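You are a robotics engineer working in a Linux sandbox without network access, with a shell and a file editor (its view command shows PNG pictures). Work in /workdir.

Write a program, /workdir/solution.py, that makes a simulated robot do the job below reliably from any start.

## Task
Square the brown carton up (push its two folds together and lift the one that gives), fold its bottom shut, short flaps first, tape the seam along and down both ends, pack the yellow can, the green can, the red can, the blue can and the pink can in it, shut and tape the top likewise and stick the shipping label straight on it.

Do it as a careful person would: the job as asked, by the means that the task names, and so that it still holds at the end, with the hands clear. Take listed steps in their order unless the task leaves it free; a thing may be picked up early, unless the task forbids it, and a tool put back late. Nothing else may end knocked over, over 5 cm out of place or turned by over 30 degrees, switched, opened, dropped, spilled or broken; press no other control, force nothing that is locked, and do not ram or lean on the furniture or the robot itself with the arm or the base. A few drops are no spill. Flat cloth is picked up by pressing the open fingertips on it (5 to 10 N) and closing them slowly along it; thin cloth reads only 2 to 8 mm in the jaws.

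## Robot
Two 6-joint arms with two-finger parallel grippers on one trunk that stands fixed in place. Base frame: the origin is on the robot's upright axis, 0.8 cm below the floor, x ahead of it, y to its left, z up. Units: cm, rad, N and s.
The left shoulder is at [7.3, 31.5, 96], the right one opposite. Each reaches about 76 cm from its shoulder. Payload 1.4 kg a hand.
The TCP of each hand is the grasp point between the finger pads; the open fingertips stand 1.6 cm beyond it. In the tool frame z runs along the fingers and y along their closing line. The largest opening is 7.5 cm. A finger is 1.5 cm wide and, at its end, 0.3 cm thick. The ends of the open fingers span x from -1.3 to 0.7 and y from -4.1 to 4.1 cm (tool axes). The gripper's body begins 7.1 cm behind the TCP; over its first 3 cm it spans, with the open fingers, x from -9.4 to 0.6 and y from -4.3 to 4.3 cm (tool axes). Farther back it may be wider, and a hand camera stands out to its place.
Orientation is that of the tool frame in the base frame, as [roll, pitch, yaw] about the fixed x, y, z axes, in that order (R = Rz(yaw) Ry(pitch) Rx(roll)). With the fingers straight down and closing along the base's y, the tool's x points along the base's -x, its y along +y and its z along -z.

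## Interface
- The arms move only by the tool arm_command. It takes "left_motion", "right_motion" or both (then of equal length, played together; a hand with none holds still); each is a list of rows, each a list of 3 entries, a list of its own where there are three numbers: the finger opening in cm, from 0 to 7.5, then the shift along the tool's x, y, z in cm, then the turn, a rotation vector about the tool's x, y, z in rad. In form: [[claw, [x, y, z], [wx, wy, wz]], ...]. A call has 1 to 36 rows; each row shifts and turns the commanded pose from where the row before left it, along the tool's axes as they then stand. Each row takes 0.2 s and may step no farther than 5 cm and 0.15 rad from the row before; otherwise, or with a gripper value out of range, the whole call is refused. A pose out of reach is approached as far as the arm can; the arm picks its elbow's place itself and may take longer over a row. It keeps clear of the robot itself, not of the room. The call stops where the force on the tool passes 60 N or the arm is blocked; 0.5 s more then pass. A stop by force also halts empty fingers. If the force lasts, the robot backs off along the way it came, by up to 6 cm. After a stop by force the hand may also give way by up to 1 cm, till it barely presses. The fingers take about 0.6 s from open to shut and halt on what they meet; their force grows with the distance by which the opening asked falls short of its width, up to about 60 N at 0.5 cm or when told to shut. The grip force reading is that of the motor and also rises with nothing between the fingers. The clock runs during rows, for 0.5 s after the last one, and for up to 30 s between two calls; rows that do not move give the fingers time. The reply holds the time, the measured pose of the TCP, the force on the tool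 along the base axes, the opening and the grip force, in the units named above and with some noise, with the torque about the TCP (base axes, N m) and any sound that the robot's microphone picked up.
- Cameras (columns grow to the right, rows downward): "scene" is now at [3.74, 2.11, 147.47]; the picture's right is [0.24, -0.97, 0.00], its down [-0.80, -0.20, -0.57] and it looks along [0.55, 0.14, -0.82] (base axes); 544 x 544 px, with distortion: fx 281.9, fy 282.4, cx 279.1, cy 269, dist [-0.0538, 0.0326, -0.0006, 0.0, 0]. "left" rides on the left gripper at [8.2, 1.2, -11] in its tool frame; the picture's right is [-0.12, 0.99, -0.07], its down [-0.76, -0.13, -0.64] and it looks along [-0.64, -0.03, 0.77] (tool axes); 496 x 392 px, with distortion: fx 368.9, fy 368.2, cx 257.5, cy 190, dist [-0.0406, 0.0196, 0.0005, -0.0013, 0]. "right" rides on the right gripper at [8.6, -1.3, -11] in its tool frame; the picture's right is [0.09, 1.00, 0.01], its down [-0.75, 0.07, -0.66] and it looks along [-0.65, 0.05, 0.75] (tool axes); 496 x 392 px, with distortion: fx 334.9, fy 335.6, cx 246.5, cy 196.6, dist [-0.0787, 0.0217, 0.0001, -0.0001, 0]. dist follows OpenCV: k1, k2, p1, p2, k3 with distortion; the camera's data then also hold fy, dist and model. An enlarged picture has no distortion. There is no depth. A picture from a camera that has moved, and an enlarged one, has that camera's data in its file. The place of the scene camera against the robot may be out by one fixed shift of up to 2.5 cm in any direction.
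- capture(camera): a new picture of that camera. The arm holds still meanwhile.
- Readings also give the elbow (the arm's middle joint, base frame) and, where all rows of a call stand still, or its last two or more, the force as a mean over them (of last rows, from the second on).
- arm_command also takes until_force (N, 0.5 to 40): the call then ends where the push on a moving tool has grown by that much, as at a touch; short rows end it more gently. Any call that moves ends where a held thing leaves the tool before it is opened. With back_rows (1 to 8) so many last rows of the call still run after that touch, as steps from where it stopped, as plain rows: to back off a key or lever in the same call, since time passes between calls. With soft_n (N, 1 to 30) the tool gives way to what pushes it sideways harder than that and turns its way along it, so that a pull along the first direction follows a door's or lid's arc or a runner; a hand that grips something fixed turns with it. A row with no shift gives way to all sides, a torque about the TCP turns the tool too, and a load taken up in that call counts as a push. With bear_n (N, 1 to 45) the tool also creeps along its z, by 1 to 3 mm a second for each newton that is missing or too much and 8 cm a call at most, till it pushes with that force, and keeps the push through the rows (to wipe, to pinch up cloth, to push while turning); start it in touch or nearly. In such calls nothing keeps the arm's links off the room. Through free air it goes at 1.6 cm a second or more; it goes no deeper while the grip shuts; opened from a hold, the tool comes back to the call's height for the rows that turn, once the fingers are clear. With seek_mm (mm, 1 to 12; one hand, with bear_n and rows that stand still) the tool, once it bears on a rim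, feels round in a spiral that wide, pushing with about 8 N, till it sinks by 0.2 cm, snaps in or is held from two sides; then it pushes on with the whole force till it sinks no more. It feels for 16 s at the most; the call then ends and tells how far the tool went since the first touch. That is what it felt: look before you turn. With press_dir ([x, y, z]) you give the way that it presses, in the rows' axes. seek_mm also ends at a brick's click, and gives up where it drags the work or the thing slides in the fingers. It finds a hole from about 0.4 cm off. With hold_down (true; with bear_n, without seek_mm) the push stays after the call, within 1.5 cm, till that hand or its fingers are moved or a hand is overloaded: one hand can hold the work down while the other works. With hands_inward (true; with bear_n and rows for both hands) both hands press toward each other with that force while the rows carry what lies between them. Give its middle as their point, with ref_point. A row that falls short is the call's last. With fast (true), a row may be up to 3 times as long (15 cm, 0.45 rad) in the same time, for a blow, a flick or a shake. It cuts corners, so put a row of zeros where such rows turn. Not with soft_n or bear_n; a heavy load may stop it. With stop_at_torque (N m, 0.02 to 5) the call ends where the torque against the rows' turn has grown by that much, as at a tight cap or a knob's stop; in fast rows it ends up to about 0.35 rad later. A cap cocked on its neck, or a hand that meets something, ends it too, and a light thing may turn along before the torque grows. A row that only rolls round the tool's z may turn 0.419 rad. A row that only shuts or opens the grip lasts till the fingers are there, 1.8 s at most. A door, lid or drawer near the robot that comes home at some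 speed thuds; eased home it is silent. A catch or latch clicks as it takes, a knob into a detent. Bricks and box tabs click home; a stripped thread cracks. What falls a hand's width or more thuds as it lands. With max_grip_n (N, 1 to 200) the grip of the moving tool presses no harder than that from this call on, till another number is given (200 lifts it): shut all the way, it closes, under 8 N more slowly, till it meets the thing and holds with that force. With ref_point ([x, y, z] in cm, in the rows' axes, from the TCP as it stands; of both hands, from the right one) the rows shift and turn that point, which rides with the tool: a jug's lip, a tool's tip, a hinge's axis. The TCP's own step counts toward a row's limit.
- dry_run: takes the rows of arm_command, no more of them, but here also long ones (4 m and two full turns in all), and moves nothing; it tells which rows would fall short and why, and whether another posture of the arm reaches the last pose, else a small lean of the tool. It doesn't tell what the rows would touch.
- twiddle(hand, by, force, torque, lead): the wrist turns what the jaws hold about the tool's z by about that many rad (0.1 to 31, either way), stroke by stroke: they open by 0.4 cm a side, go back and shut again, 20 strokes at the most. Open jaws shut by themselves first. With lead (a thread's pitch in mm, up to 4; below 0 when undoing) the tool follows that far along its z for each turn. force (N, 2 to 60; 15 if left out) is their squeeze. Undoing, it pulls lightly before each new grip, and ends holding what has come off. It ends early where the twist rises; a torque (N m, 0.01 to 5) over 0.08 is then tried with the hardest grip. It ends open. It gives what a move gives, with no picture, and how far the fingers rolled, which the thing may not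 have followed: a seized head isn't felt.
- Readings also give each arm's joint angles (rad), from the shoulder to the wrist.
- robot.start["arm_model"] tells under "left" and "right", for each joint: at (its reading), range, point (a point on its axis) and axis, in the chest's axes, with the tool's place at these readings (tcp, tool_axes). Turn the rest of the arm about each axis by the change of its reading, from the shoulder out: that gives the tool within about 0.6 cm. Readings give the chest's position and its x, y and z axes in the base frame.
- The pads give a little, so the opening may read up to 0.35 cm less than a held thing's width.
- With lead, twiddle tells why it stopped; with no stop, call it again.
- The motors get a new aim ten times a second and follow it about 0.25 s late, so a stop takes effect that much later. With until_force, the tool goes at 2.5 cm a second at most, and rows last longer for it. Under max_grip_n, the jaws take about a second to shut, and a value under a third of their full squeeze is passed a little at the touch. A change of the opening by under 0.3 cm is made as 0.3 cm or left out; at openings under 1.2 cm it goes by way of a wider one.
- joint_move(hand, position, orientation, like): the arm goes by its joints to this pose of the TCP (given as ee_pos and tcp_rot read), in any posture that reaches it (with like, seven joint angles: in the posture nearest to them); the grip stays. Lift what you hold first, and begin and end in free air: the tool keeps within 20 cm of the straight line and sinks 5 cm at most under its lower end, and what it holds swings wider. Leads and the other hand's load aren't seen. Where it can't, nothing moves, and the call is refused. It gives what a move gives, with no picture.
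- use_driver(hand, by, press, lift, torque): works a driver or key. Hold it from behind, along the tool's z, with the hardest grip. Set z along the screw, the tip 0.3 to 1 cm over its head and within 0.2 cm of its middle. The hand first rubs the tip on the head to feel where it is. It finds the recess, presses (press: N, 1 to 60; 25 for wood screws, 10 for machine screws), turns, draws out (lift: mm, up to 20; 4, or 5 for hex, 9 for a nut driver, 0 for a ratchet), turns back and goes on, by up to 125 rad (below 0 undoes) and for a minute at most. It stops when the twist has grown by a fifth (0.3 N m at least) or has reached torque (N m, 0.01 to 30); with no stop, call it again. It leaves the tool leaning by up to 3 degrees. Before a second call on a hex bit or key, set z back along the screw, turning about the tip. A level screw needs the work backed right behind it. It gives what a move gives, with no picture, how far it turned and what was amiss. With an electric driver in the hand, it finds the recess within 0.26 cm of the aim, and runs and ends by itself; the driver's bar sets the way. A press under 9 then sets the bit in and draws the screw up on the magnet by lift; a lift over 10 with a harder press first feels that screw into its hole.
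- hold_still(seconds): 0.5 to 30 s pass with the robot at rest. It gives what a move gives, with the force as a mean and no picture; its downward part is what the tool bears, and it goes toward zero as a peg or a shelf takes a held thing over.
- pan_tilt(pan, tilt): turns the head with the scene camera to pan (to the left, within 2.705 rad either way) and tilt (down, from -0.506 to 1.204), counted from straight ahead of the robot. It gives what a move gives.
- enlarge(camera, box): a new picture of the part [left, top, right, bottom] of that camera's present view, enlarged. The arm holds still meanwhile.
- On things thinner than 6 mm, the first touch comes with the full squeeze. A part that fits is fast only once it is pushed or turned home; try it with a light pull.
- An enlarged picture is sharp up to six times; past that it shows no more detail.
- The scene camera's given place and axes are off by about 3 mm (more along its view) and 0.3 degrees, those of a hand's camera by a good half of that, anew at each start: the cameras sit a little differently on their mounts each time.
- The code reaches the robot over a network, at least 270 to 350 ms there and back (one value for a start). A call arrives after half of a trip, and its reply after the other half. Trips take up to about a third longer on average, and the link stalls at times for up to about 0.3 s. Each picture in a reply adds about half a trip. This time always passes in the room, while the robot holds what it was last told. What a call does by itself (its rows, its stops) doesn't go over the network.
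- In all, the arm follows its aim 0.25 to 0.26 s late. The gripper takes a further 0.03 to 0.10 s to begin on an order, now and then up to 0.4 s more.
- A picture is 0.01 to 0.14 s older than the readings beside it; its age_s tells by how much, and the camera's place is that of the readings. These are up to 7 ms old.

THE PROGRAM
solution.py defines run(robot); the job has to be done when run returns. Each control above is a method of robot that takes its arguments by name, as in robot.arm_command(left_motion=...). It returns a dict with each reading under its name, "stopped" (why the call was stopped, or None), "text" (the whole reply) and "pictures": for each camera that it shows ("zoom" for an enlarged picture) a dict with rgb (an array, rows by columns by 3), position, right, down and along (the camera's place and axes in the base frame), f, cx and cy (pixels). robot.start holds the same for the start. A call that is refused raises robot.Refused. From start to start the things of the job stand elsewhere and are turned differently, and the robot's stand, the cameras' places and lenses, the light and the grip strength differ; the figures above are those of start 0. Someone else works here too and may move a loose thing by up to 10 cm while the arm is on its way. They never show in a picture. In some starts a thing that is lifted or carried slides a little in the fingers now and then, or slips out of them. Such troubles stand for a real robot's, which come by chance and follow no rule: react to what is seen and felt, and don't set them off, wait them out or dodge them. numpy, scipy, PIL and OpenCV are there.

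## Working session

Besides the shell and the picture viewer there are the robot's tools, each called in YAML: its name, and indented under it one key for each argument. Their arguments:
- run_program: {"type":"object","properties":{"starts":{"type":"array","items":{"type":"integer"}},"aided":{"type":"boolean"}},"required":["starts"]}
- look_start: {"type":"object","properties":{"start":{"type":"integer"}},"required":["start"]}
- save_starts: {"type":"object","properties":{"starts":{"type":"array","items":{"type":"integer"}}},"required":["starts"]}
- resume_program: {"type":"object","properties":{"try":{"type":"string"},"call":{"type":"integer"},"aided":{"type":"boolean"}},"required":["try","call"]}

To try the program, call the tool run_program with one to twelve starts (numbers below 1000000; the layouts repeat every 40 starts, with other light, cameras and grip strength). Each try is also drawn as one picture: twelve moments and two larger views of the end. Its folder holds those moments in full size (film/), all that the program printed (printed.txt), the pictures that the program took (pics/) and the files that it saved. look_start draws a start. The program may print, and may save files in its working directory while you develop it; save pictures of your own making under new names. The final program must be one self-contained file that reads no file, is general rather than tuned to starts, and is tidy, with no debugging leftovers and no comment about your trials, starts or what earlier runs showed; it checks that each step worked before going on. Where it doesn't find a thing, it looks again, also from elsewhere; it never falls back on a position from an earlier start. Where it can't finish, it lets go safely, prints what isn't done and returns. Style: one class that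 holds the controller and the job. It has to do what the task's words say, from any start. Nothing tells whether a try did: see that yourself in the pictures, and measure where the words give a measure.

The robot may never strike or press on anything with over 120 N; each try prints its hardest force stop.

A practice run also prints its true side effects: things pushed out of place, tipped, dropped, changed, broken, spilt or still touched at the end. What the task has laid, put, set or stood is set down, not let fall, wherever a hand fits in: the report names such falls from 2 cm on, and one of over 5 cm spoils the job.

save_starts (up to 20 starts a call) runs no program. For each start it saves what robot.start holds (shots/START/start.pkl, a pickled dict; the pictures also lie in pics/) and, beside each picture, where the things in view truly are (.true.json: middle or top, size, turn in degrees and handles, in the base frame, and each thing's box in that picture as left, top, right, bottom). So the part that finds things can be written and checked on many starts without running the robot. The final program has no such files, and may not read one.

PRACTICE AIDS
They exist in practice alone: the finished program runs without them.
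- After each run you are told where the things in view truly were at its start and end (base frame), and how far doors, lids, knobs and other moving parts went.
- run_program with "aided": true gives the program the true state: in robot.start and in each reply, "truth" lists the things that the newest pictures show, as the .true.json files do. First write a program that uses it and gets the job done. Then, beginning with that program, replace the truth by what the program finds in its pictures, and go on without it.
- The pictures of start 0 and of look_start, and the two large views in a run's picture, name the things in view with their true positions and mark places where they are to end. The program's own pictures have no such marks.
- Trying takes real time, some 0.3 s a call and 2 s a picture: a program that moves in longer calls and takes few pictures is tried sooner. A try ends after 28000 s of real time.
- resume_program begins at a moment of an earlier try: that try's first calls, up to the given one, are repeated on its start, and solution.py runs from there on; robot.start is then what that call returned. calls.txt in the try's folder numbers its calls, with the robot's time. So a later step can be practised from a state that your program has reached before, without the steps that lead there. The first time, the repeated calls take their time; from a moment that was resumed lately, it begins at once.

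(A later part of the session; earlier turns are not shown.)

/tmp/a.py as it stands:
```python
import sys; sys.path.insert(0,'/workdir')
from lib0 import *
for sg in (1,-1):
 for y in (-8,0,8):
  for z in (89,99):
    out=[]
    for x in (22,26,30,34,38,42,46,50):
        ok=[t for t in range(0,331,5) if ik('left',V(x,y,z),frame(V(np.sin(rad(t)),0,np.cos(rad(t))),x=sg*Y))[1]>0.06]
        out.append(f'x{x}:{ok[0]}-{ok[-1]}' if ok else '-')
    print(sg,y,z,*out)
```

```bash
cd /workdir && ls && ls src x tools && wc -l src/* && cat x/a.py && cat x/stubs.py
```

```text
core.py
exp
lib0.py
pics
runs
shots
solution.py
src
start0
tools
x
src:
00_head.py
10_motion.py
20_calib.py
40_cans.py
50_square.py
55_fold.py
60_tape.py
constants.py
dev.py
helpers.py
init.py

tools:
b.py
cal3.py
cal4.py
cal_ba.py
cal_ba2.py
cal_data.py
fake.py
fake_old.py
fitballs.py
last.sh
layouts.py
mk.py
mont.py
o.py
off.py
pack.py

x:
a.py
b.py
cal.py
stubs.py
  191 src/00_head.py
  208 src/10_motion.py
  173 src/20_calib.py
  111 src/40_cans.py
  146 src/50_square.py
  168 src/55_fold.py
  102 src/60_tape.py
   15 src/constants.py
   43 src/dev.py
   58 src/helpers.py
    3 src/init.py
 1218 total
#include x/stubs.py
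def job(s):
    s.picture(); s.turn_carton((s.bench+vec(-1.5,5,11.4),turn(2,rad(-16)))); s.save()
    for f in (s.fold_top_short_flaps,s.fold_top_long_flaps,s.hold_flaps_shut,lambda:s.move(right=[changed(s.aim['right']),changed(s.aim['right'],6*Z-4*Y)]),s.take_gun,s.tape_seam,s.put_gun_back):
        f(); s.save(f.__name__)
    s.park('left','right'); s.see_carton(); s.picture(at=s.label[0],half=12)
def _note(s):
    p,A=s.carton; sh=rad(s.shear)
    if s.stance=='lying':
        lo,hi=-10.6+min(0,15.2*np.cos(sh)),10.6+max(0,15.2*np.cos(sh)); h=15.2*np.sin(sh)+0.8; s.obstacles['carton']=(p+A@vec((lo+hi)/2,0,h/2),A,vec((hi-lo)/2,13.1,h/2))
    else:
        up=max(0.4,7.5*np.cos(rad(abs(s.flaps).min()))); h=p[2]-s.table; s.obstacles['carton']=(p+(up-h)/2*Z,A,vec(10.9+7.6*abs(np.cos(sh)),7.9,(up+h)/2))
def _carton(s):
    if s.carton is not None:
        _note(s); s.picture(at=s.obstacles['carton'][0],half=26 if s.stance=='lying' else 21); s.tell('see')
        if 'FAKE' in globals(): return
    T=s.truth(); t=T['brown carton inside' if s.stance=='lying' else 'brown carton']; yaw=rad(t['yaw'])
    if s.carton is not None and np.cos(yaw-yaw_of(s.carton))<0: yaw+=np.pi
    for k,f in (('left',1),('right',1),('back',-1)):
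        if f'brown carton {k} wall' in T: s.shear=90+f*(T[f'brown carton {k} wall']['now']-90)
    A=turn(2,yaw); top=vec(*t['top']) if 'top' in t else vec(*t['centre'])+7.6*A[:,1]; sh=rad(s.shear)
    if s.stance=='lying': s.carton=(top+A@vec(0,4.93,-7.9),A)
    else:
        p=top+A@vec(7.6*np.cos(sh)*(1 if s.stance=='bottom up' else -1),7.6*np.sin(sh)-7.6,0); p[2]=s.table+(18.6 if s.stance=='bottom up' else 11.4); s.carton=(p,A)
        for k,v in T.items():
            if ('bottom flap' if s.stance=='bottom up' else 'top flap') in k:
                d=(vec(*v['pivot'])-p)@A; s.flaps[int(d[0]>0) if abs(d[0])>abs(d[1]) else 2+int(d[1]>0)]=v['now']
    _note(s); s.log('   carton',s.carton[0],round(deg(yaw_of(s.carton))),s.shear,s.flaps,*[(k[0],((vec(*t['centre'])-s.carton[0])@A)[:2].round(1).tolist(),t['tilt']) for k,t in T.items() if k[-4:]==' can' and norm((vec(*t['centre'])-s.carton[0])[:2])<10 and t['centre'][2]<s.table+9])
def _can(s,c,cam):
    s.picture(cam); t=s.truth().get(c+' can')
    if t and 'FAKE' not in globals(): s.note_can(c,vec(*t['centre'][:2],t['foot_top_z'][1]))
def _gun(s,cam='scene'):
    s.picture(cam); t=s.truth()['red tape gun']; s.gun=p,A=vec(*t['centre']),turn(2,rad(t['yaw']))
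    for k,(m,h) in GUN_PARTS.items(): s.obstacles[k]=(p+A@m,A,h)
def _survey(s):
    _gun(s); T=s.truth(); t=T['red can']; s.table=t['foot_top_z'][0]; s.can_radius=t['size'][0]/2; s.stance='lying'; s.shear=2; s.flaps=np.zeros(4); s.carton=None; _carton(s); s.cans={}
    s.obstacles['table']=(vec(60,0,s.table-5),EYE,vec(45,90,5)); s.bench=vec(41,0,s.table); s.gun_home=s.gun
    for c in SLOTS: t=T[c+' can']; s.note_can(c,vec(*t['centre'][:2],t['foot_top_z'][1]))
    t=T['shipping label']; s.label=p,A=vec(*t['centre']),turn(2,rad(t['yaw']+90)); s.obstacles['feeder']=(p+A@vec(2.55,0,-3.75),A,vec(5.9,6,3.75))
Dev.see_carton,Dev.see_can,Dev.see_gun,Dev.survey=_carton,_can,_gun,_survey
Dev.inside_table=lambda s,p:min(p[0]-26,62-p[1])
```

```bash
cd /workdir && cat src/00_head.py src/constants.py src/helpers.py src/init.py
```

```text
"""Sets up a flat carton, packs five cans in it, tapes it shut and labels it.

Units are cm, N and rad in the base frame; the angles of flaps and leans are in degrees.
An "aim" is a tuple (TCP position, tool axes, finger opening, force to exert).
A "box" is a tuple (middle, axes, half sizes), an "arm" one of (side, shoulder, axes of its mount).
"""
import re
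from contextlib import suppress
from itertools import product

import cv2
import numpy as np
from scipy.ndimage import map_coordinates
from scipy.spatial.transform import Rotation

rad, deg, norm = np.radians, np.degrees, np.linalg.norm
EYE = np.eye(3)
X, Y, Z = EYE
NIL = np.zeros(3)


def vec(*values):
    return np.array(values, float)


# The robot
HANDS = ('left', 'right')
SIDE = {'left': -1.0, 'right': 1.0}
OTHER = {'left': 'right', 'right': 'left'}
ARMS = {hand: (SIDE[hand], vec(6, -30 * SIDE[hand], 96), EYE) for hand in HANDS}
JOINT_LOW = vec(-2.583, -1.536, 0.035, -1.536, 0.035, -2.059)
JOINT_HIGH = vec(3.019, 2.059, 3.054, 1.536, 3.107, 2.059)
JOINT_STIFFNESS = vec(80, 80, 80, 10, 10, 10)
JOINT_SAG = rad(vec(0, 1.0, 0.33, 2.9, 3.3, 0))
JOINT_PLAY = rad(vec(0.17, 0.04, 0, 0, 0.15, 0.05))
JOINT_LEVER = vec(45, 45, 35, 22, 17, 9)
PARKED = vec(-0.75, 0.1, 1.5, 1.2, 1.57, 0)
WRIST_TO_TCP = vec(4.4, 0, 16.63)
FINGERTIP = vec(0, 0, 1.6)
TRUNK = [(vec(0, 0, 81.5), EYE, vec(16.2, 45, 3)), (vec(5, 30, 90), EYE, vec(5, 5, 8)),
         (vec(5, -30, 90), EYE, vec(5, 5, 8)), (vec(-5, 0, 115), EYE, vec(4, 4, 35)),
         (vec(2, 0, 150), EYE, vec(7, 7, 7))]
#CONSTANTS


def unit(v):
    return v / norm(v, axis=-1, keepdims=True)


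def rotation(rotvec):
    return Rotation.from_rotvec(rotvec).as_matrix()


def rotvec_of(matrix):
    return Rotation.from_matrix(matrix).as_rotvec()


def turn(axis, angle):
    """Rotation about the coordinate axis 0, 1 or 2, for one angle or an array of them."""
    i, j = (axis + 1) % 3, (axis + 2) % 3
    m = np.zeros(np.shape(angle) + (3, 3))
    m[..., axis, axis] = 1
    m[..., i, i] = m[..., j, j] = np.cos(angle)
    m[..., j, i] = np.sin(angle)
    m[..., i, j] = -m[..., j, i]
    return m


def frame(z, x):
    """Axes with the given z, and x as near to the given one as can be."""
    z = unit(z)
    x = unit(x - z * (z @ x))
    return np.column_stack([x, np.cross(z, x), z])


def links(arm, q):
    """Origin and axes of upper arm, forearm, wrist, hand and tool, for one posture or many."""
    s, shoulder, mount = arm
    base = mount @ turn(2, s * q[..., 0])
    upper = base @ turn(1, q[..., 1])
    fore = upper @ turn(1, q[..., 2])
    wrist = fore @ turn(1, q[..., 3])
    tool = wrist @ turn(0, s * (q[..., 4] - np.pi / 2)) @ turn(2, s * q[..., 5])
    steps = [base @ vec(2, 0, 0), upper @ vec(0, 0, 26.4), fore @ vec(-6, 0, 24.5), wrist @ vec(0, 0, 7.4),
             tool @ WRIST_TO_TCP]
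    return list(zip(shoulder + np.cumsum(steps, axis=0), (upper, fore, wrist, tool, tool)))


def forward(arm, q):
    return links(arm, q)[-1]


def inverse(arm, p, axes):
    """Joint angles for a tool pose, and their margin to the limits (below 0: out of reach)."""
    s, shoulder, mount = arm
    w = (p - axes @ WRIST_TO_TCP - shoulder) @ mount
    swing = np.arctan2(w[1], w[0])
    m = turn(2, -swing) @ mount.T @ axes
    pitch = (np.arctan2(m[0, 2], m[2, 2]) + 0.5) % (2 * np.pi) - 0.5
    out, up = np.hypot(w[0], w[1]) - 2 - 7.4 * np.sin(pitch), w[2] - 7.4 * np.cos(pitch)
    upper, fore, span = 26.4, 25.224, np.hypot(out, up)
    bend = np.arccos(np.clip((span ** 2 - upper ** 2 - fore ** 2) / (2 * upper * fore), -1, 1))
    lift = np.arctan2(out, up) - np.arctan2(fore * np.sin(bend), upper + fore * np.cos(bend))
    elbow = bend + 0.2402
    q = vec(s * swing, lift, elbow, pitch - lift - elbow, np.pi / 2 - s * np.arcsin(np.clip(m[1, 2], -1, 1)),
            s * np.arctan2(m[1, 0], m[1, 1]))
    return q, min((q - JOINT_LOW).min(), (JOINT_HIGH - q).min(), (upper + fore - span) / 10)


def jacobian(arm, q, point):
    """Motion (m) of a point on the tool for each joint's turn."""
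    (p0, upper), (p1, _), (p2, wrist), (p3, tool), _ = links(arm, q)
    s, y = arm[0], upper[:, 1]
    axes = np.array([s * Z, y, y, y, s * wrist[:, 0], s * tool[:, 2]])
    return np.cross(axes, point - np.array([arm[1], p0, p1, p2, p3, p3])).T / 100


def hand_balls(opening):
    """Balls (x, y, z, radius) in the tool frame that cover the gripper and its camera."""
    w = opening / 2
    half = np.array([(-0.3, w + 0.1, 0.8, 0.9), (-1, w + 0.2, -1.5, 1.5), (-1.8, w + 0.4, -4.3, 2.3),
                     (-5, w + 0.6, -6, 2), (-1.7, 2, -9, 2.9), (-7, 2, -9, 2.9)])
    middle = [(-4.4, 0, -13, 3.5), (-4.4, 0, -17, 4.5), (8.4, 0, -11, 2.8), (3.5, 0, -11.5, 1.6)]
    return np.vstack([middle, half, half * vec(1, -1, 1, 1)])


def arm_balls(arm, postures, balls):
    """Middles and radii of balls that cover the arm and the given balls on its tool."""
    _, (elbow, fore), (_, wrist), (neck, _), (p, tool) = links(arm, postures)
    arm = [elbow, neck + wrist @ vec(-6.7, 0, 0)] + [elbow + fore @ vec(-6, 0, z) for z in (4, 9, 14, 19, 24.5)]
    on_tool = p[:, None] + np.einsum('nij,kj->nki', tool, balls[:, :3])
    return np.hstack([np.stack(arm, 1), on_tool]), np.r_[5, 4.7, 4, 3.5, 3.5, 3.5, 4.5, balls[:, 3]]


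def box_gap(points, box):
    middle, axes, half = box
    d = np.abs((points - middle) @ axes) - half
    return norm(np.maximum(d, 0), axis=-1) + np.minimum(d.max(-1), 0)


def project(picture, points):
    """Pixels of points of the base frame."""
    local = (points - picture['position']) @ picture['axes']
    n = local[..., :2] / local[..., 2:]
    r2 = (n ** 2).sum(-1, keepdims=True)
    return picture['centre'] + picture['focus'] * n * (1 + picture['k'][0] * r2 + picture['k'][1] * r2 ** 2)


def rays(picture, pixels):
    """Directions in the base frame that pixels look along."""
    n = seen = (pixels - picture['centre']) / picture['focus']
    for _ in range(5):
        r2 = (n ** 2).sum(-1, keepdims=True)
        n = seen / (1 + picture['k'][0] * r2 + picture['k'][1] * r2 ** 2)
    return unit(n @ picture['axes'][:, :2].T + picture['axes'][:, 2])


def on_level(picture, pixels, height):
    """Points at a given height that pixels show."""
    d = rays(picture, pixels)
    return picture['position'] + d * (height - picture['position'][2]) / d[..., 2:]


def fit(errors, x, tolerances):
    """Gauss-Newton; errors(x) gives the measurements' errors, weighed robustly, and the priors' ones."""
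    for tolerance in tolerances:
        measured, prior = errors(x)
        now = np.r_[measured, prior]
        weight = np.r_[(1 + (measured / tolerance) ** 2) ** -0.5, np.ones(len(prior))]
        slope = np.array([np.concatenate(errors(x + step)) - now for step in 1e-3 * np.eye(len(x))]) * 1e3
        x = x - np.linalg.lstsq((slope * weight).T, now * weight, rcond=None)[0]
    return x
#HELPERS


class CartonPacker:
    """The controller of both arms, the eyes and the job. A step that fails raises RuntimeError."""

    def __init__(self, robot):
        self.robot = robot
        self.reading = dict(robot.start)
        self.arm = dict(ARMS)
        self.joint_offset = {hand: np.zeros(6) for hand in HANDS}
        self.camera_offset = np.zeros(6)
        self.obstacles = {'table': (vec(60, 0, 43), EYE, vec(45, 90, 43))}
        self.aim, self.posture, self.commanded = {}, {}, {}
        self.last_way = {hand: np.zeros(6) for hand in HANDS}
        self.held = {hand: None for hand in HANDS}
        for hand in HANDS:
            self.take_over(hand, self.opening(hand))
#INIT

# The carton. Its frame has x along the seam and lies in the middle of the upper rim; while the carton is
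# flat or on its side, it lies on the table under the middle of the lower long wall.
LENGTH, WIDTH, HEIGHT, FLAP, BOARD = 21.2, 15.2, 11.1, 7.5, 0.37

# The cans: x and y in the carton, and the heading, tilt and lean that keep the hand off the upright flaps
SLOTS = {'yellow': (6.8, -3.6, 180, 44, 11), 'green': (-0.2, -3.6, 180, -3, 11), 'red': (-7, -3.6, 180, -3, 11),
         'blue': (3.9, 3.9, 90, 3, 0), 'pink': (-3.9, 3.9, 90, 3, 0)}

# The tape gun. Its frame lies in its middle, with x along the handle toward the roll.
GUN_ROLLER, GUN_ROLL, GUN_GRIP = vec(14.15, -5.05, 0), vec(2.9, 0.95, 0), vec(-6.2, -1.6, -0.7)
GUN_PARTS = {'gun handle': (vec(-9, -1.6, -0.8), vec(6.3, 1.2, 2.1)), 'gun roll': (GUN_ROLL, vec(5.1, 5.1, 2.9)),
             'gun nose': (vec(11.5, -3.5, 0), vec(3.8, 2.8, 2.9))}
GUN_BALLS = np.array([(-14, -1.6, 0, 1.6), (-11, -1.6, 0, 1.6), (13, -4, 0, 3), (9.5, -3, 0, 3)]
                     + [(2.9 + 3 * np.cos(a), 0.95 + 3 * np.sin(a), 0, 3) for a in np.arange(6) * np.pi / 3])


def plan_view(picture, middle, axes, half, density):
    """The picture laid on the plane of the first two axes; columns run along the first, rows along the second."""
    a, b = (np.arange(-round(h * density), round(h * density) + 1) / density for h in half)
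    pixels = project(picture, middle + a[None, :, None] * axes[:, 0] + b[:, None, None] * axes[:, 1])
    return cv2.remap(picture['rgb'], pixels.astype(np.float32), None, cv2.INTER_LINEAR)


def opened(mask, size):
    """The mask without what is thinner than size."""
    disc = cv2.getStructuringElement(cv2.MORPH_ELLIPSE, (size, size))
    return cv2.morphologyEx(mask.astype(np.uint8), cv2.MORPH_OPEN, disc)


def blobs(mask):
    """The pixels of each connected part of a mask, the largest first."""
    count, parts, stats, _ = cv2.connectedComponentsWithStats(mask.astype(np.uint8))
    return [np.argwhere(parts == i)[:, ::-1] for i in sorted(range(1, count), key=lambda i: -stats[i, 4])]


def yaw_of(pose):
    return np.arctan2(pose[1][1, 0], pose[1][0, 0])


def between(a, b, t):
    """The pose part of the way from one pose to another."""
    return a[0] + (b[0] - a[0]) * t, a[1] @ rotation(rotvec_of(a[1].T @ b[1]) * t)


def placed(pose, aim):
    """An aim given in the frame of a pose."""
    return pose[0] + pose[1] @ aim[0], pose[1] @ aim[1], aim[2], pose[1] @ aim[3]


def changed(aim, shift=NIL, opening=None, force=NIL):
    return aim[0] + shift, aim[1], aim[2] if opening is None else opening, force


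def touch(point, axes, opening=0, force=NIL):
    """The aim that has the middle of the fingertips at a point."""
    return point - axes @ FINGERTIP, axes, opening, force


def downward(heading, tilt):
    """Tool axes with the camera toward a heading, and the fingers down and tilted away from it."""
    return turn(2, heading) @ turn(1, rad(tilt)) @ frame(-Z, X)


def on_flap(out, ahead, angle, radius, force=0, opening=0, tilt=20, shift=NIL):
    """The aim (carton frame) with the outer finger's tip on the outer face of the flap on the side out.

    The hand tilts outward; along the hinge the fingers lean by ahead, with the camera behind them.
    """
    hinge = out * LENGTH / 2 - 0.3 * Z if out[0] else out * WIDTH / 2
    flap, hand = (rotation(np.cross(out, Z) * rad(a)) for a in (angle, -tilt))
    point = hinge + flap @ (radius * Z + 0.2 * out) - hand @ out * opening / 2 + shift
    return touch(point, frame(hand @ -Z + ahead, -ahead), opening, -force * flap @ out)
        self.overview = self.white = self.table = self.table_outline = self.bench = None
        self.carton = self.stance = self.shear = self.flaps = None
        self.cans, self.can_radius, self.gun, self.label = {}, None, None, None
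```

```bash
cd /workdir && cat src/10_motion.py src/55_fold.py
```

```text
    # ------------------------------------------------------------------ readings

    def call(self, name, **arguments):
        reply = getattr(self.robot, name)(**arguments)
        self.reading.update(reply)
        return reply

    def opening(self, hand):
        return self.reading[hand + '_opening']

    def read_pose(self, hand):
        return (vec(*self.reading[hand + '_ee_pos']),
                Rotation.from_euler('xyz', self.reading[hand + '_tcp_rot']).as_matrix())

    def joint_error(self, hand, q):
        """What the joints' readings lack: zero errors, sag and play."""
        neck, axes = links(ARMS[hand], q)[3]
        lever = jacobian(ARMS[hand], q, neck + axes @ vec(1, 0, 6))[2]
        return self.joint_offset[hand] - JOINT_SAG * lever - JOINT_PLAY * self.last_way[hand]

    def joints(self, hand):
        q = inverse(ARMS[hand], *self.read_pose(hand))[0]
        return q + self.joint_error(hand, q)

    def pose(self, hand):
        return forward(self.arm[hand], self.joints(hand))

    def tip(self, hand, pose=None):
        """The point that works: between the fingertips, or on the thing held."""
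        p, axes = (pose or self.pose(hand))[:2]
        return p + axes @ (self.held[hand]['tip'] if self.held[hand] else FINGERTIP)

    def lag(self, hand):
        """Where the working point is, seen from where it is meant to be."""
        return self.tip(hand) - self.tip(hand, self.aim[hand])

    def push(self, hand):
        """The force that the working point exerts, from the give of the soft joints."""
        q, trust = self.joints(hand), 1 / vec(0.4, 1.2, 0.8, 0.1, 0.1, 0.1)
        torque = JOINT_STIFFNESS * (self.posture[hand] - q)
        lever = jacobian(self.arm[hand], q, self.tip(hand)) * trust
        return self.aim[hand][3] + np.linalg.lstsq(lever.T, torque * trust, rcond=None)[0]

    # ------------------------------------------------------------------ motion

    def take_over(self, hand, opening, reset=False):
        """Goes on from where the hand is. The robot does so after a stop; else it has to be reset."""
        self.commanded[hand] = self.read_pose(hand)
        if reset:
            with suppress(self.robot.Refused):
                self.call('joint_move', hand=hand, position=self.reading[hand + '_ee_pos'],
                          orientation=self.reading[hand + '_tcp_rot'])
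        self.posture[hand] = self.joints(hand)
        self.aim[hand] = (*self.pose(hand), float(np.clip(opening, 0, 7.5)), NIL)

    def lead(self, hand, aim):
        """The pose to command so that the soft joints reach the aim against friction, load and force."""
        p, axes, _, force = aim
        q = np.clip(inverse(self.arm[hand], p, axes)[0], JOINT_LOW, JOINT_HIGH)
        friction = vec(4.5, 0.39 * norm((p - axes @ WRIST_TO_TCP - ARMS[hand][1])[:2]), 10, 8, 7, 7) / 1000
        self.last_way[hand] = np.clip(self.last_way[hand] + 2 * (q - self.posture[hand]) / friction, -1, 1)
        self.posture[hand], self.aim[hand] = q, aim
        torque = force @ jacobian(self.arm[hand], q, self.tip(hand, aim))
        if self.held[hand]:
            torque += self.held[hand]['weight'] * jacobian(self.arm[hand], q, p + axes @ self.held[hand]['middle'])[2]
        q = q - self.joint_error(hand, q) + friction * self.last_way[hand] + torque / JOINT_STIFFNESS
        q[2] = max(q[2], 0.3)
        return forward(ARMS[hand], np.clip(q, JOINT_LOW + 0.02, JOINT_HIGH - 0.02))

    def rows_for(self, aims):
        """Rows of arm_command that take the hands on to their next aims."""
        steps = {}
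        for hand, aim in aims.items():
            p, axes = self.commanded[hand]
            self.commanded[hand] = new = self.lead(hand, aim)
            steps[hand] = (float(aim[2]), (new[0] - p) @ axes, rotvec_of(axes.T @ new[1]))
        n = 1 + int(max(max(norm(shift) / 4.9, norm(spin) / 0.148) for _, shift, spin in steps.values()))
        return [{hand: [opening, (shift @ rotation(spin * i / n) / n).tolist(), (spin / n).tolist()]
                 for hand, (opening, shift, spin) in steps.items()} for i in range(n)]

    def play(self, paths):
        """Runs lists of closely spaced aims, one list a hand, and gives the text of the replies."""
        aims = [dict(zip(paths, step)) for step in zip(*paths.values())]
        rows, done, text = [], 0, ''
        while rows or done < len(aims):
            while done < len(aims) and len(rows) < 36:
                rows += [(done, row) for row in self.rows_for(aims[done])]
                done += 1
            batch, rows = rows[:36], rows[36:]
            reply = self.call('arm_command', **{h + '_motion': [row[h] for _, row in batch] for h in paths})
            text += reply['text']
            trouble = reply['stopped'] or ('out of reach' if 'out of reach' in reply['text'] else None)
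            if trouble:
                for hand in paths:
                    self.take_over(hand, batch[0][1][hand][0], trouble == 'out of reach')
                loss = re.search(r'row (\d+) \((\w+) hand\): the held thing left', trouble)
                if not loss or self.held[loss[2]]:
                    raise RuntimeError(f'a move failed: {trouble}')
                rows, done = [], min(batch[min(int(loss[1]), len(batch)) - 1][0] + 1, len(aims) - 1)
        return text

    def move(self, pose=(NIL, EYE), step=1.5, spin=0.1, dwell=0, **ways):
        """Straight moves of left and right through an aim or a list of them, given in the frame of a pose.

        Step and spin are the most for a row; dwell is a number of rows at rest after the move.
        """
        ways = {hand: [self.aim[hand]] + [placed(pose, aim) for aim in (way if isinstance(way, list) else [way])]
                for hand, way in ways.items()}
        paths = {hand: [] for hand in ways}
        for k in range(1, max(map(len, ways.values()))):
            legs = {hand: (way[min(k, len(way)) - 1], way[min(k, len(way) - 1)]) for hand, way in ways.items()}
            n = 1 + int(max(max(norm(b[0] - a[0]) / step, norm(rotvec_of(a[1].T @ b[1])) / spin,
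                                norm(b[3] - a[3]) / 3) for a, b in legs.values()) - 1e-6)
            for hand, (a, b) in legs.items():
                paths[hand] += [(*between(a, b, t), b[2], a[3] + (b[3] - a[3]) * t) for t in np.arange(1, n + 1) / n]
        return self.play({hand: path + path[-1:] * dwell for hand, path in paths.items()})

    def move_both(self, pose, aim_of, waypoints, **options):
        """Both hands through aim_of(hand, *waypoint)."""
        self.move(pose, **{hand: [aim_of(hand, *w) for w in waypoints] for hand in HANDS}, **options)

    def nudge(self, hand, shift, step=1.5):
        self.move(step=step, **{hand: changed(self.aim[hand], shift)})

    def grip(self, opening, *hands):
        self.move(dwell=2, **{hand: changed(self.aim[hand], opening=opening) for hand in hands})

    def margin(self, hand, *aims):
        """How far the joints stay from their limits in all of the aims."""
        return min(inverse(self.arm[hand], *aim[:2])[1] for aim in aims)

    def balls_at(self, hand, *aims):
        """Middles and radii of balls that cover the arm in all of the aims."""
        postures = np.array([inverse(self.arm[hand], *aim[:2])[0] for aim in aims])
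        points, radii = arm_balls(self.arm[hand], postures, hand_balls(aims[0][2]))
        return points.reshape(-1, 3), np.tile(radii, len(aims))

    def gaps(self, balls, *ignored):
        """The gap between some balls and each obstacle."""
        return {name: (box_gap(balls[0], box) - balls[1]).min()
                for name, box in [*self.obstacles.items(), *enumerate(TRUNK)] if name not in ignored}

    def clearance(self, hand, postures, opening):
        """Least gap from the arm and its load to the other arm, the trunk and the obstacles."""
        def balls(h, w):
            return np.vstack([hand_balls(w)] + ([self.held[h]['balls']] if self.held[h] else []))

        other = OTHER[hand]
        points, radii = arm_balls(self.arm[hand], np.atleast_2d(postures), balls(hand, opening))
        others, their_radii = arm_balls(self.arm[other], self.posture[other][None], balls(other, self.aim[other][2]))
        gap = (norm(points[:, :, None] - others[0], axis=-1) - their_radii).min(-1) - 1
        for box in TRUNK + list(self.obstacles.values()):
            gap = np.minimum(gap, box_gap(points, box))
        return (gap - radii).min(1)

    def route(self, hand, start, goal, opening):
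        """Postures that lead from start to goal round the obstacles."""
        def distance(a, b):
            return norm((a - b) * JOINT_LEVER, axis=-1)

        def free(a, b):
            q = np.linspace(a, b, int(distance(a, b) / 2) + 2)
            needed = np.minimum(ends[0] + 0.15 * distance(q, start), ends[1] + 0.15 * distance(q, goal)) - 0.2
            return (self.clearance(hand, q, opening) > np.minimum(2.5, needed)).all()

        ends = self.clearance(hand, [start, goal], opening)
        if free(start, goal):
            return [start, goal]
        random = np.random.default_rng(0)
        trees, found = ([[start]], [[goal]]), []
        for i in range(2000):
            q = start + (goal - start) * random.uniform(-0.1, 1.1)
            q = q + random.normal(size=6) * random.uniform(2, 12 + i / 40) / JOINT_LEVER
            q = np.clip(q, JOINT_LOW + vec(0.1, 0.1, 0.5, 0.1, 0.1, 0.1), JOINT_HIGH - 0.1)
            if self.clearance(hand, q, opening)[0] < 2.5:
                continue
            grown = []
            for tree in trees:
                for path in tree[:1] + sorted(tree[1:], key=lambda branch: distance(branch[-1], q))[:1]:
                    if free(path[-1], q):
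                        tree.append(path + [q])
                        grown.append(tree[-1])
                        break
            if len(grown) == 2:
                found.append(np.array(grown[0] + grown[1][-2::-1]))
            if found and i > 80:
                return min(found, key=lambda way: distance(way[1:], way[:-1]).sum())
        raise RuntimeError(f'the {hand} arm finds no free way')

    def travel(self, hand, aim, pose=(NIL, EYE)):
        """Goes through free air to an aim; the fingers change their opening half way."""
        goal, margin = inverse(self.arm[hand], *placed(pose, aim)[:2])
        if margin < 0:
            raise RuntimeError(f'the {hand} arm does not reach')
        before = self.aim[hand][2]
        way = self.route(hand, self.posture[hand], goal, max(aim[2], before))
        poses = []
        for a, b in zip(way, way[1:]):
            p, axes = forward(self.arm[hand], np.linspace(a, b, 21))
            spins = rotvec_of(axes[:-1].transpose(0, 2, 1) @ axes[1:])
            n = 1 + int(20 * max(norm(np.diff(p, axis=0), axis=1).max() / 4.3, norm(spins, axis=1).max() / 0.13))
            poses += zip(*forward(self.arm[hand], np.linspace(a, b, n + 1)[1:]))
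        self.play({hand: [(*pose, before if i < len(poses) // 2 else aim[2], NIL) for i, pose in enumerate(poses)]})

    def park(self, *hands):
        for hand in hands:
            self.travel(hand, (*forward(self.arm[hand], PARKED), 7.5, NIL))

    # ------------------------------------------------------------------ folding

    def fold_bottom_short_flaps(self):
        """Folds both at once, and then so far into the carton that they spring back to level."""
        def fork(hand, angle, radius=6.3, force=0):
            return on_flap(SIDE[hand] * X, 0.3 * Y, angle, radius, force, np.interp(angle, (60, 80), (4, 0)))

        def poke(hand, angle, radius=3.6, force=0):
            return on_flap(SIDE[hand] * X, 0.3 * Y, angle, radius, force, 0, np.interp(angle, (90, 140), (8, 2)))

        self.approach(**{hand: lambda hand=hand: fork(hand, -12, 9.5) for hand in HANDS})
        self.move_both(self.carton, fork, [(-12, 9), (-12,), (-5,)] + [(a, 6.3, min(a / 5, 3)) for a in range(0, 101, 5)], step=0.6)
        self.move_both(self.carton, lambda hand, a: on_flap(SIDE[hand] * X, 0.3 * Y, a, 6.3), [(85,), (65,), (45,)])
        self.move_both(self.carton, poke, [(45,)])
        self.flaps[:2] = 65
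        self.see_carton()
        for deepest in (150, 160, 165):
            angles = np.linspace(55, deepest, 10)
            self.move_both(self.carton, poke, [(a, 3.6, np.interp(a, (60, 120), (0, 4))) for a in angles], step=1, dwell=2)
            self.move_both(self.carton, poke, [(a,) for a in angles[::-2]] + [(45, 4), (20, 10)])
            self.flaps[:2] = 92
            self.see_carton()
            if self.flaps[:2].min() > 88:
                return
        raise RuntimeError('the short flaps do not stay down')

    def turn_carton(self, goal):
        """Leads the carton by a long flap to a pose."""
        def reach(grasp):
            return self.margin(grasp[0], *[placed(pose, changed(grasp[1], 5 * Z)) for pose in poses])

        poses = [between(self.carton, goal, t) for t in np.linspace(0, 1, 7)]
        hand, pinch = max(((hand, (vec(x, y * WIDTH / 2, 6), frame(lean * X - Z, camera * X), 5, NIL))
                           for hand, x, y, lean, camera in product(HANDS, (-5, 5), (-1, 1), (-0.5, 0.5), (-1, 1))), key=reach)
        self.park(OTHER[hand])
        self.approach(**{hand: lambda: changed(pinch, 5 * Z)})
        self.move(self.carton, **{hand: [changed(pinch, 4 * Z), pinch]})
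        self.grip(0, hand)
        self.move(**{hand: [placed(pose, changed(pinch, opening=0)) for pose in poses]})
        self.grip(5, hand)
        self.nudge(hand, 5 * Z)
        self.carton = goal
        self.see_carton()

    @staticmethod
    def long_fork(hand, angle, radius=6.3, force=0, give=0, opening=None):
        """The aim for folding the long flap on the hand's own side."""
        opening = np.interp(angle, (60, 80), (3.5, 0)) if opening is None else opening
        tilt, lean = (np.interp(angle, (0, 45), (18, 26)), 0.25) if hand == 'left' else (28, 0.2)
        out = -SIDE[hand] * Y
        return on_flap(out, lean * X, angle, radius, force, opening, tilt, -give * np.cos(rad(angle)) * out)

    def fold_bottom_long_flaps(self):
        """Creases one after the other, while the other hand keeps the carton from sliding."""
        fork = self.long_fork
        stroke = [(a, np.interp(a, (80, 95), (5, 8))) for a in (15, 30, 45, 60, 70, 80, 90, 95)]
        self.approach(**{hand: lambda hand=hand: fork(hand, 0, 9.5, give=-1.5) for hand in HANDS})
        self.move(self.carton, right=[fork('right', 0, give=-1.2), fork('right', 0)],
                  left=[fork('left', 0, 3.5, give=-0.8), fork('left', 0, 3.5)])
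        self.move(self.carton, 0.8, right=[fork('right', a, 6.3, f, 0.7) for a, f in stroke],
                  left=[fork('left', 0, 3.5, f * max(np.cos(rad(a)), 0)) for a, f in stroke], dwell=1)
        self.snap('right', self.carton[0])  #DEV
        self.move(self.carton, 2, right=[fork('right', a, opening=0) for a in (75, 60, 45, 30)] + [fork('right', 20, 3.2, opening=0)],
                  left=[fork('left', 0, 3.5, give=-1), fork('left', 0, give=-1.2)])
        self.flaps[2] = 48
        self.see_carton()
        self.move(self.carton, 0.8, left=fork('left', 0),
                  right=[fork('right', a, 3.2, f, opening=0) for a, f in ((45, 2), (60, 6), (75, 9), (92, 14))])
        anchor = fork('right', 92, 3.2, 14)
        self.move(self.carton, 0.8, left=[fork('left', a, 6.3, f, 1) for a, f in stroke],
                  right=[changed(anchor, force=anchor[3] + f * max(np.cos(rad(a)), 0) * Y) for a, f in stroke], dwell=1)
        self.snap('left', self.carton[0])  #DEV
        self.move(self.carton, 2, left=[fork('left', a, opening=0) for a in (75, 60, 45, 30)] + [fork('left', 20, 9, opening=0)],
                  right=[fork('right', a, 3.2, opening=0) for a in (75, 60, 45, 30)] + [fork('right', 0, 9, opening=0)])
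        self.flaps[3] = 48
        self.see_carton()
        if self.flaps[2:].min() < 35:
            raise RuntimeError('the long flaps are not creased')

    def turn_carton_over(self):
        """Lifts it between a left fingertip, as the pivot, and the open right fingers, which roll it round."""
        def pivot(height, gap=0, force=0):
            way = turn(1, -rad(np.interp(height, (12, 29), (20, 60)))) @ -Z
            return touch(vec(0, wall + gap, height), frame(0.4 * way - Y, -X - way[0] * Z), 0, -force * Y)

        def roller(height, roll, tilt, gap=0, force=0):
            axes = turn(0, -rad(tilt)) @ turn(1, rad(roll + 12)) @ frame(Y, X)
            return touch(vec(0, -wall - gap - 2.6 * np.sin(rad(tilt)), height), axes, 5, force * Y)

        wall, start, top, end, squeeze = (WIDTH + BOARD) / 2, 11.4, 29, 7.6, 10
        down = (-(HEIGHT + FLAP) * Z, EYE)
        self.approach(left=lambda: placed(down, pivot(start + 2, 4)), right=lambda: placed(down, roller(start + 2, 22, 18, 4)))
        foot, goal = (self.carton[0] + down[0], self.carton[1]), (self.bench, turn(2, rad(-16)))
        self.move(foot, 0.7, left=[pivot(start, 2), pivot(start), pivot(start, 0, squeeze)],
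                  right=[roller(start, 10, 18, 2), roller(start, 0, 18), roller(start, 0, 18, 0, squeeze)], dwell=1)
        self.show('squeezed')  #DEV
        self.move(left=[placed(foot, pivot(20, 0, squeeze)), placed(goal, pivot(top, 0, squeeze))],
                  right=[placed(foot, roller(20, 0, 13, 0, squeeze)), placed(goal, roller(top, 0, 0, 0, squeeze))])
        self.show('lifted'); self.snap('lifted', goal[0] + 29 * Z)  #DEV
        self.move(goal, right=[roller(top, roll, 0, 0, squeeze) for roll in range(30, 181, 30)])
        self.show('rolled'); self.snap('rolled', goal[0] + 29 * Z)  #DEV
        self.move(goal, left=[pivot(height, 0, squeeze) for height in (18, end + 1)],
                  right=[roller(height, 180, 20, 0, squeeze) for height in (18, end + 1)])
        self.move(goal, 0.5, left=[pivot(end - 0.3, 0, squeeze), pivot(end - 0.3)],
                  right=[roller(end - 0.3, 180, 20, 0, squeeze), roller(end - 0.3, 180, 20)])
        self.move(goal, left=[pivot(end, 2), pivot(end + 6, 4)], right=[roller(end, 180, 20, 2), roller(end + 6, 180, 20, 4)])
        self.stance, self.flaps = 'upright', np.zeros(4)
        self.carton, self.shear = (goal[0] + (HEIGHT + BOARD) * Z, goal[1]), 180 - self.shear
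        self.see_carton()

    def fold_top_short_flaps(self):
        """Folds both onto the cans, and leaves one left fingertip on each, since they spring back."""
        def fork(hand, angle, radius=5, force=0):
            opening = np.interp(angle, (60, 80), (3, 0))
            return on_flap(-SIDE[hand] * X, 0.3 * SIDE[hand] * Y, angle, radius, force, opening,
                           {'left': np.interp(angle, (0, 90), (-8, 0)), 'right': 40}[hand], -0.5 * SIDE[hand] * Y)

        def bridge(angle, force=0):
            return on_flap(X, -0.3 * Y, angle, 6.9, force, 7.5, 0, 4.2 * Y)

        down = 90 + 8 * (self.carton[0][2] - 0.5 - self.cans['pink'][2])
        self.approach(**{hand: lambda hand=hand: fork(hand, -10, 9.5) for hand in HANDS})
        stroke = [(angle, 5, min(angle / 4, 4)) for angle in np.linspace(0, down, 20)]
        self.move_both(self.carton, fork, [(-10, 9), (-15,), (-5,)] + stroke, step=0.6)
        self.show('down'); self.snap('down', self.carton[0], 16)  #DEV
        self.move(self.carton, right=fork('right', down, 5, 7),
                  left=[changed(fork('left', a), opening=0) for a in (85, 70)] + [changed(bridge(35), 3.75 * X, 0), bridge(35)])
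        self.flaps[:2] = down, 55
        self.see_carton()
        self.move(self.carton, 0.6, left=[bridge(a) for a in np.linspace(40, down, 6)] + [bridge(down, 18)])
        self.log('bridge', (self.tip('left') - self.carton[0]) @ self.carton[1]); self.picture('left')  #DEV
        self.move(self.carton, right=[fork('right', down), fork('right', 80), changed(fork('right', 80), 10 * Z - 5 * X)])
        self.flaps[:2] = down
        self.see_carton()
        if self.flaps[:2].min() < 85:
            raise RuntimeError('a short flap sprang up')

    def fold_top_long_flaps(self):
        """The right hand folds its flap and keeps it down, so that the left one is free to crease the other."""
        def right(angle, radius=5, force=0, give=0):
            return on_flap(-Y, 0.2 * X, angle, radius, force, np.interp(angle, (30, 50), (2, 0)),
                           np.interp(angle, (70, 90), (42, 36)), 5.5 * X + give * np.cos(rad(angle)) * Y)

        def left(*arguments, **options):
            return placed((5.5 * X, EYE), self.long_fork('left', *arguments, **options))

        angles = (15, 30, 40, 50, 60, 70, 80, 90)
        self.travel('right', right(0, 9, give=-2.5), self.carton)
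        self.move(self.carton, right=[right(0, give=-1.2), right(0)])
        hold, across = self.aim['left'], self.carton[1][:, 1]
        self.move(step=0.8, right=[placed(self.carton, right(a, 5, 6, 0.7)) for a in angles],
                  left=[changed(hold, force=hold[3] - 5 * np.cos(rad(a)) * across) for a in angles])
        self.show('right'); self.snap('right', self.carton[0], 16)  #DEV
        self.move(left=[changed(hold), changed(hold, 10 * Z + across)])
        anchor = on_flap(-Y, 0.2 * X, 91, 5, 14, 0, 28, 5.5 * X)
        self.move(self.carton, right=anchor)
        self.flaps[:3] = 90
        self.travel('left', left(0, 9.5, give=-1.5), self.carton)
        self.see_carton()
        hold = self.aim['right']
        self.move(self.carton, left=[left(0, give=-1.2), left(0)])
        self.move(step=0.8, left=[placed(self.carton, left(a, 6.3, 5, 1)) for a in angles], dwell=1,
                  right=[changed(hold, force=hold[3] + 5 * np.cos(rad(a)) * across) for a in angles])
        self.show('left'); self.snap('left', self.carton[0], 16)  #DEV
        self.move(self.carton, 2, left=[left(95, 6.3, 8)] + [left(a, opening=0) for a in (75, 60, 45, 30)] + [left(20, 10, opening=0)])
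        self.flaps[3] = 48
        self.see_carton()
```

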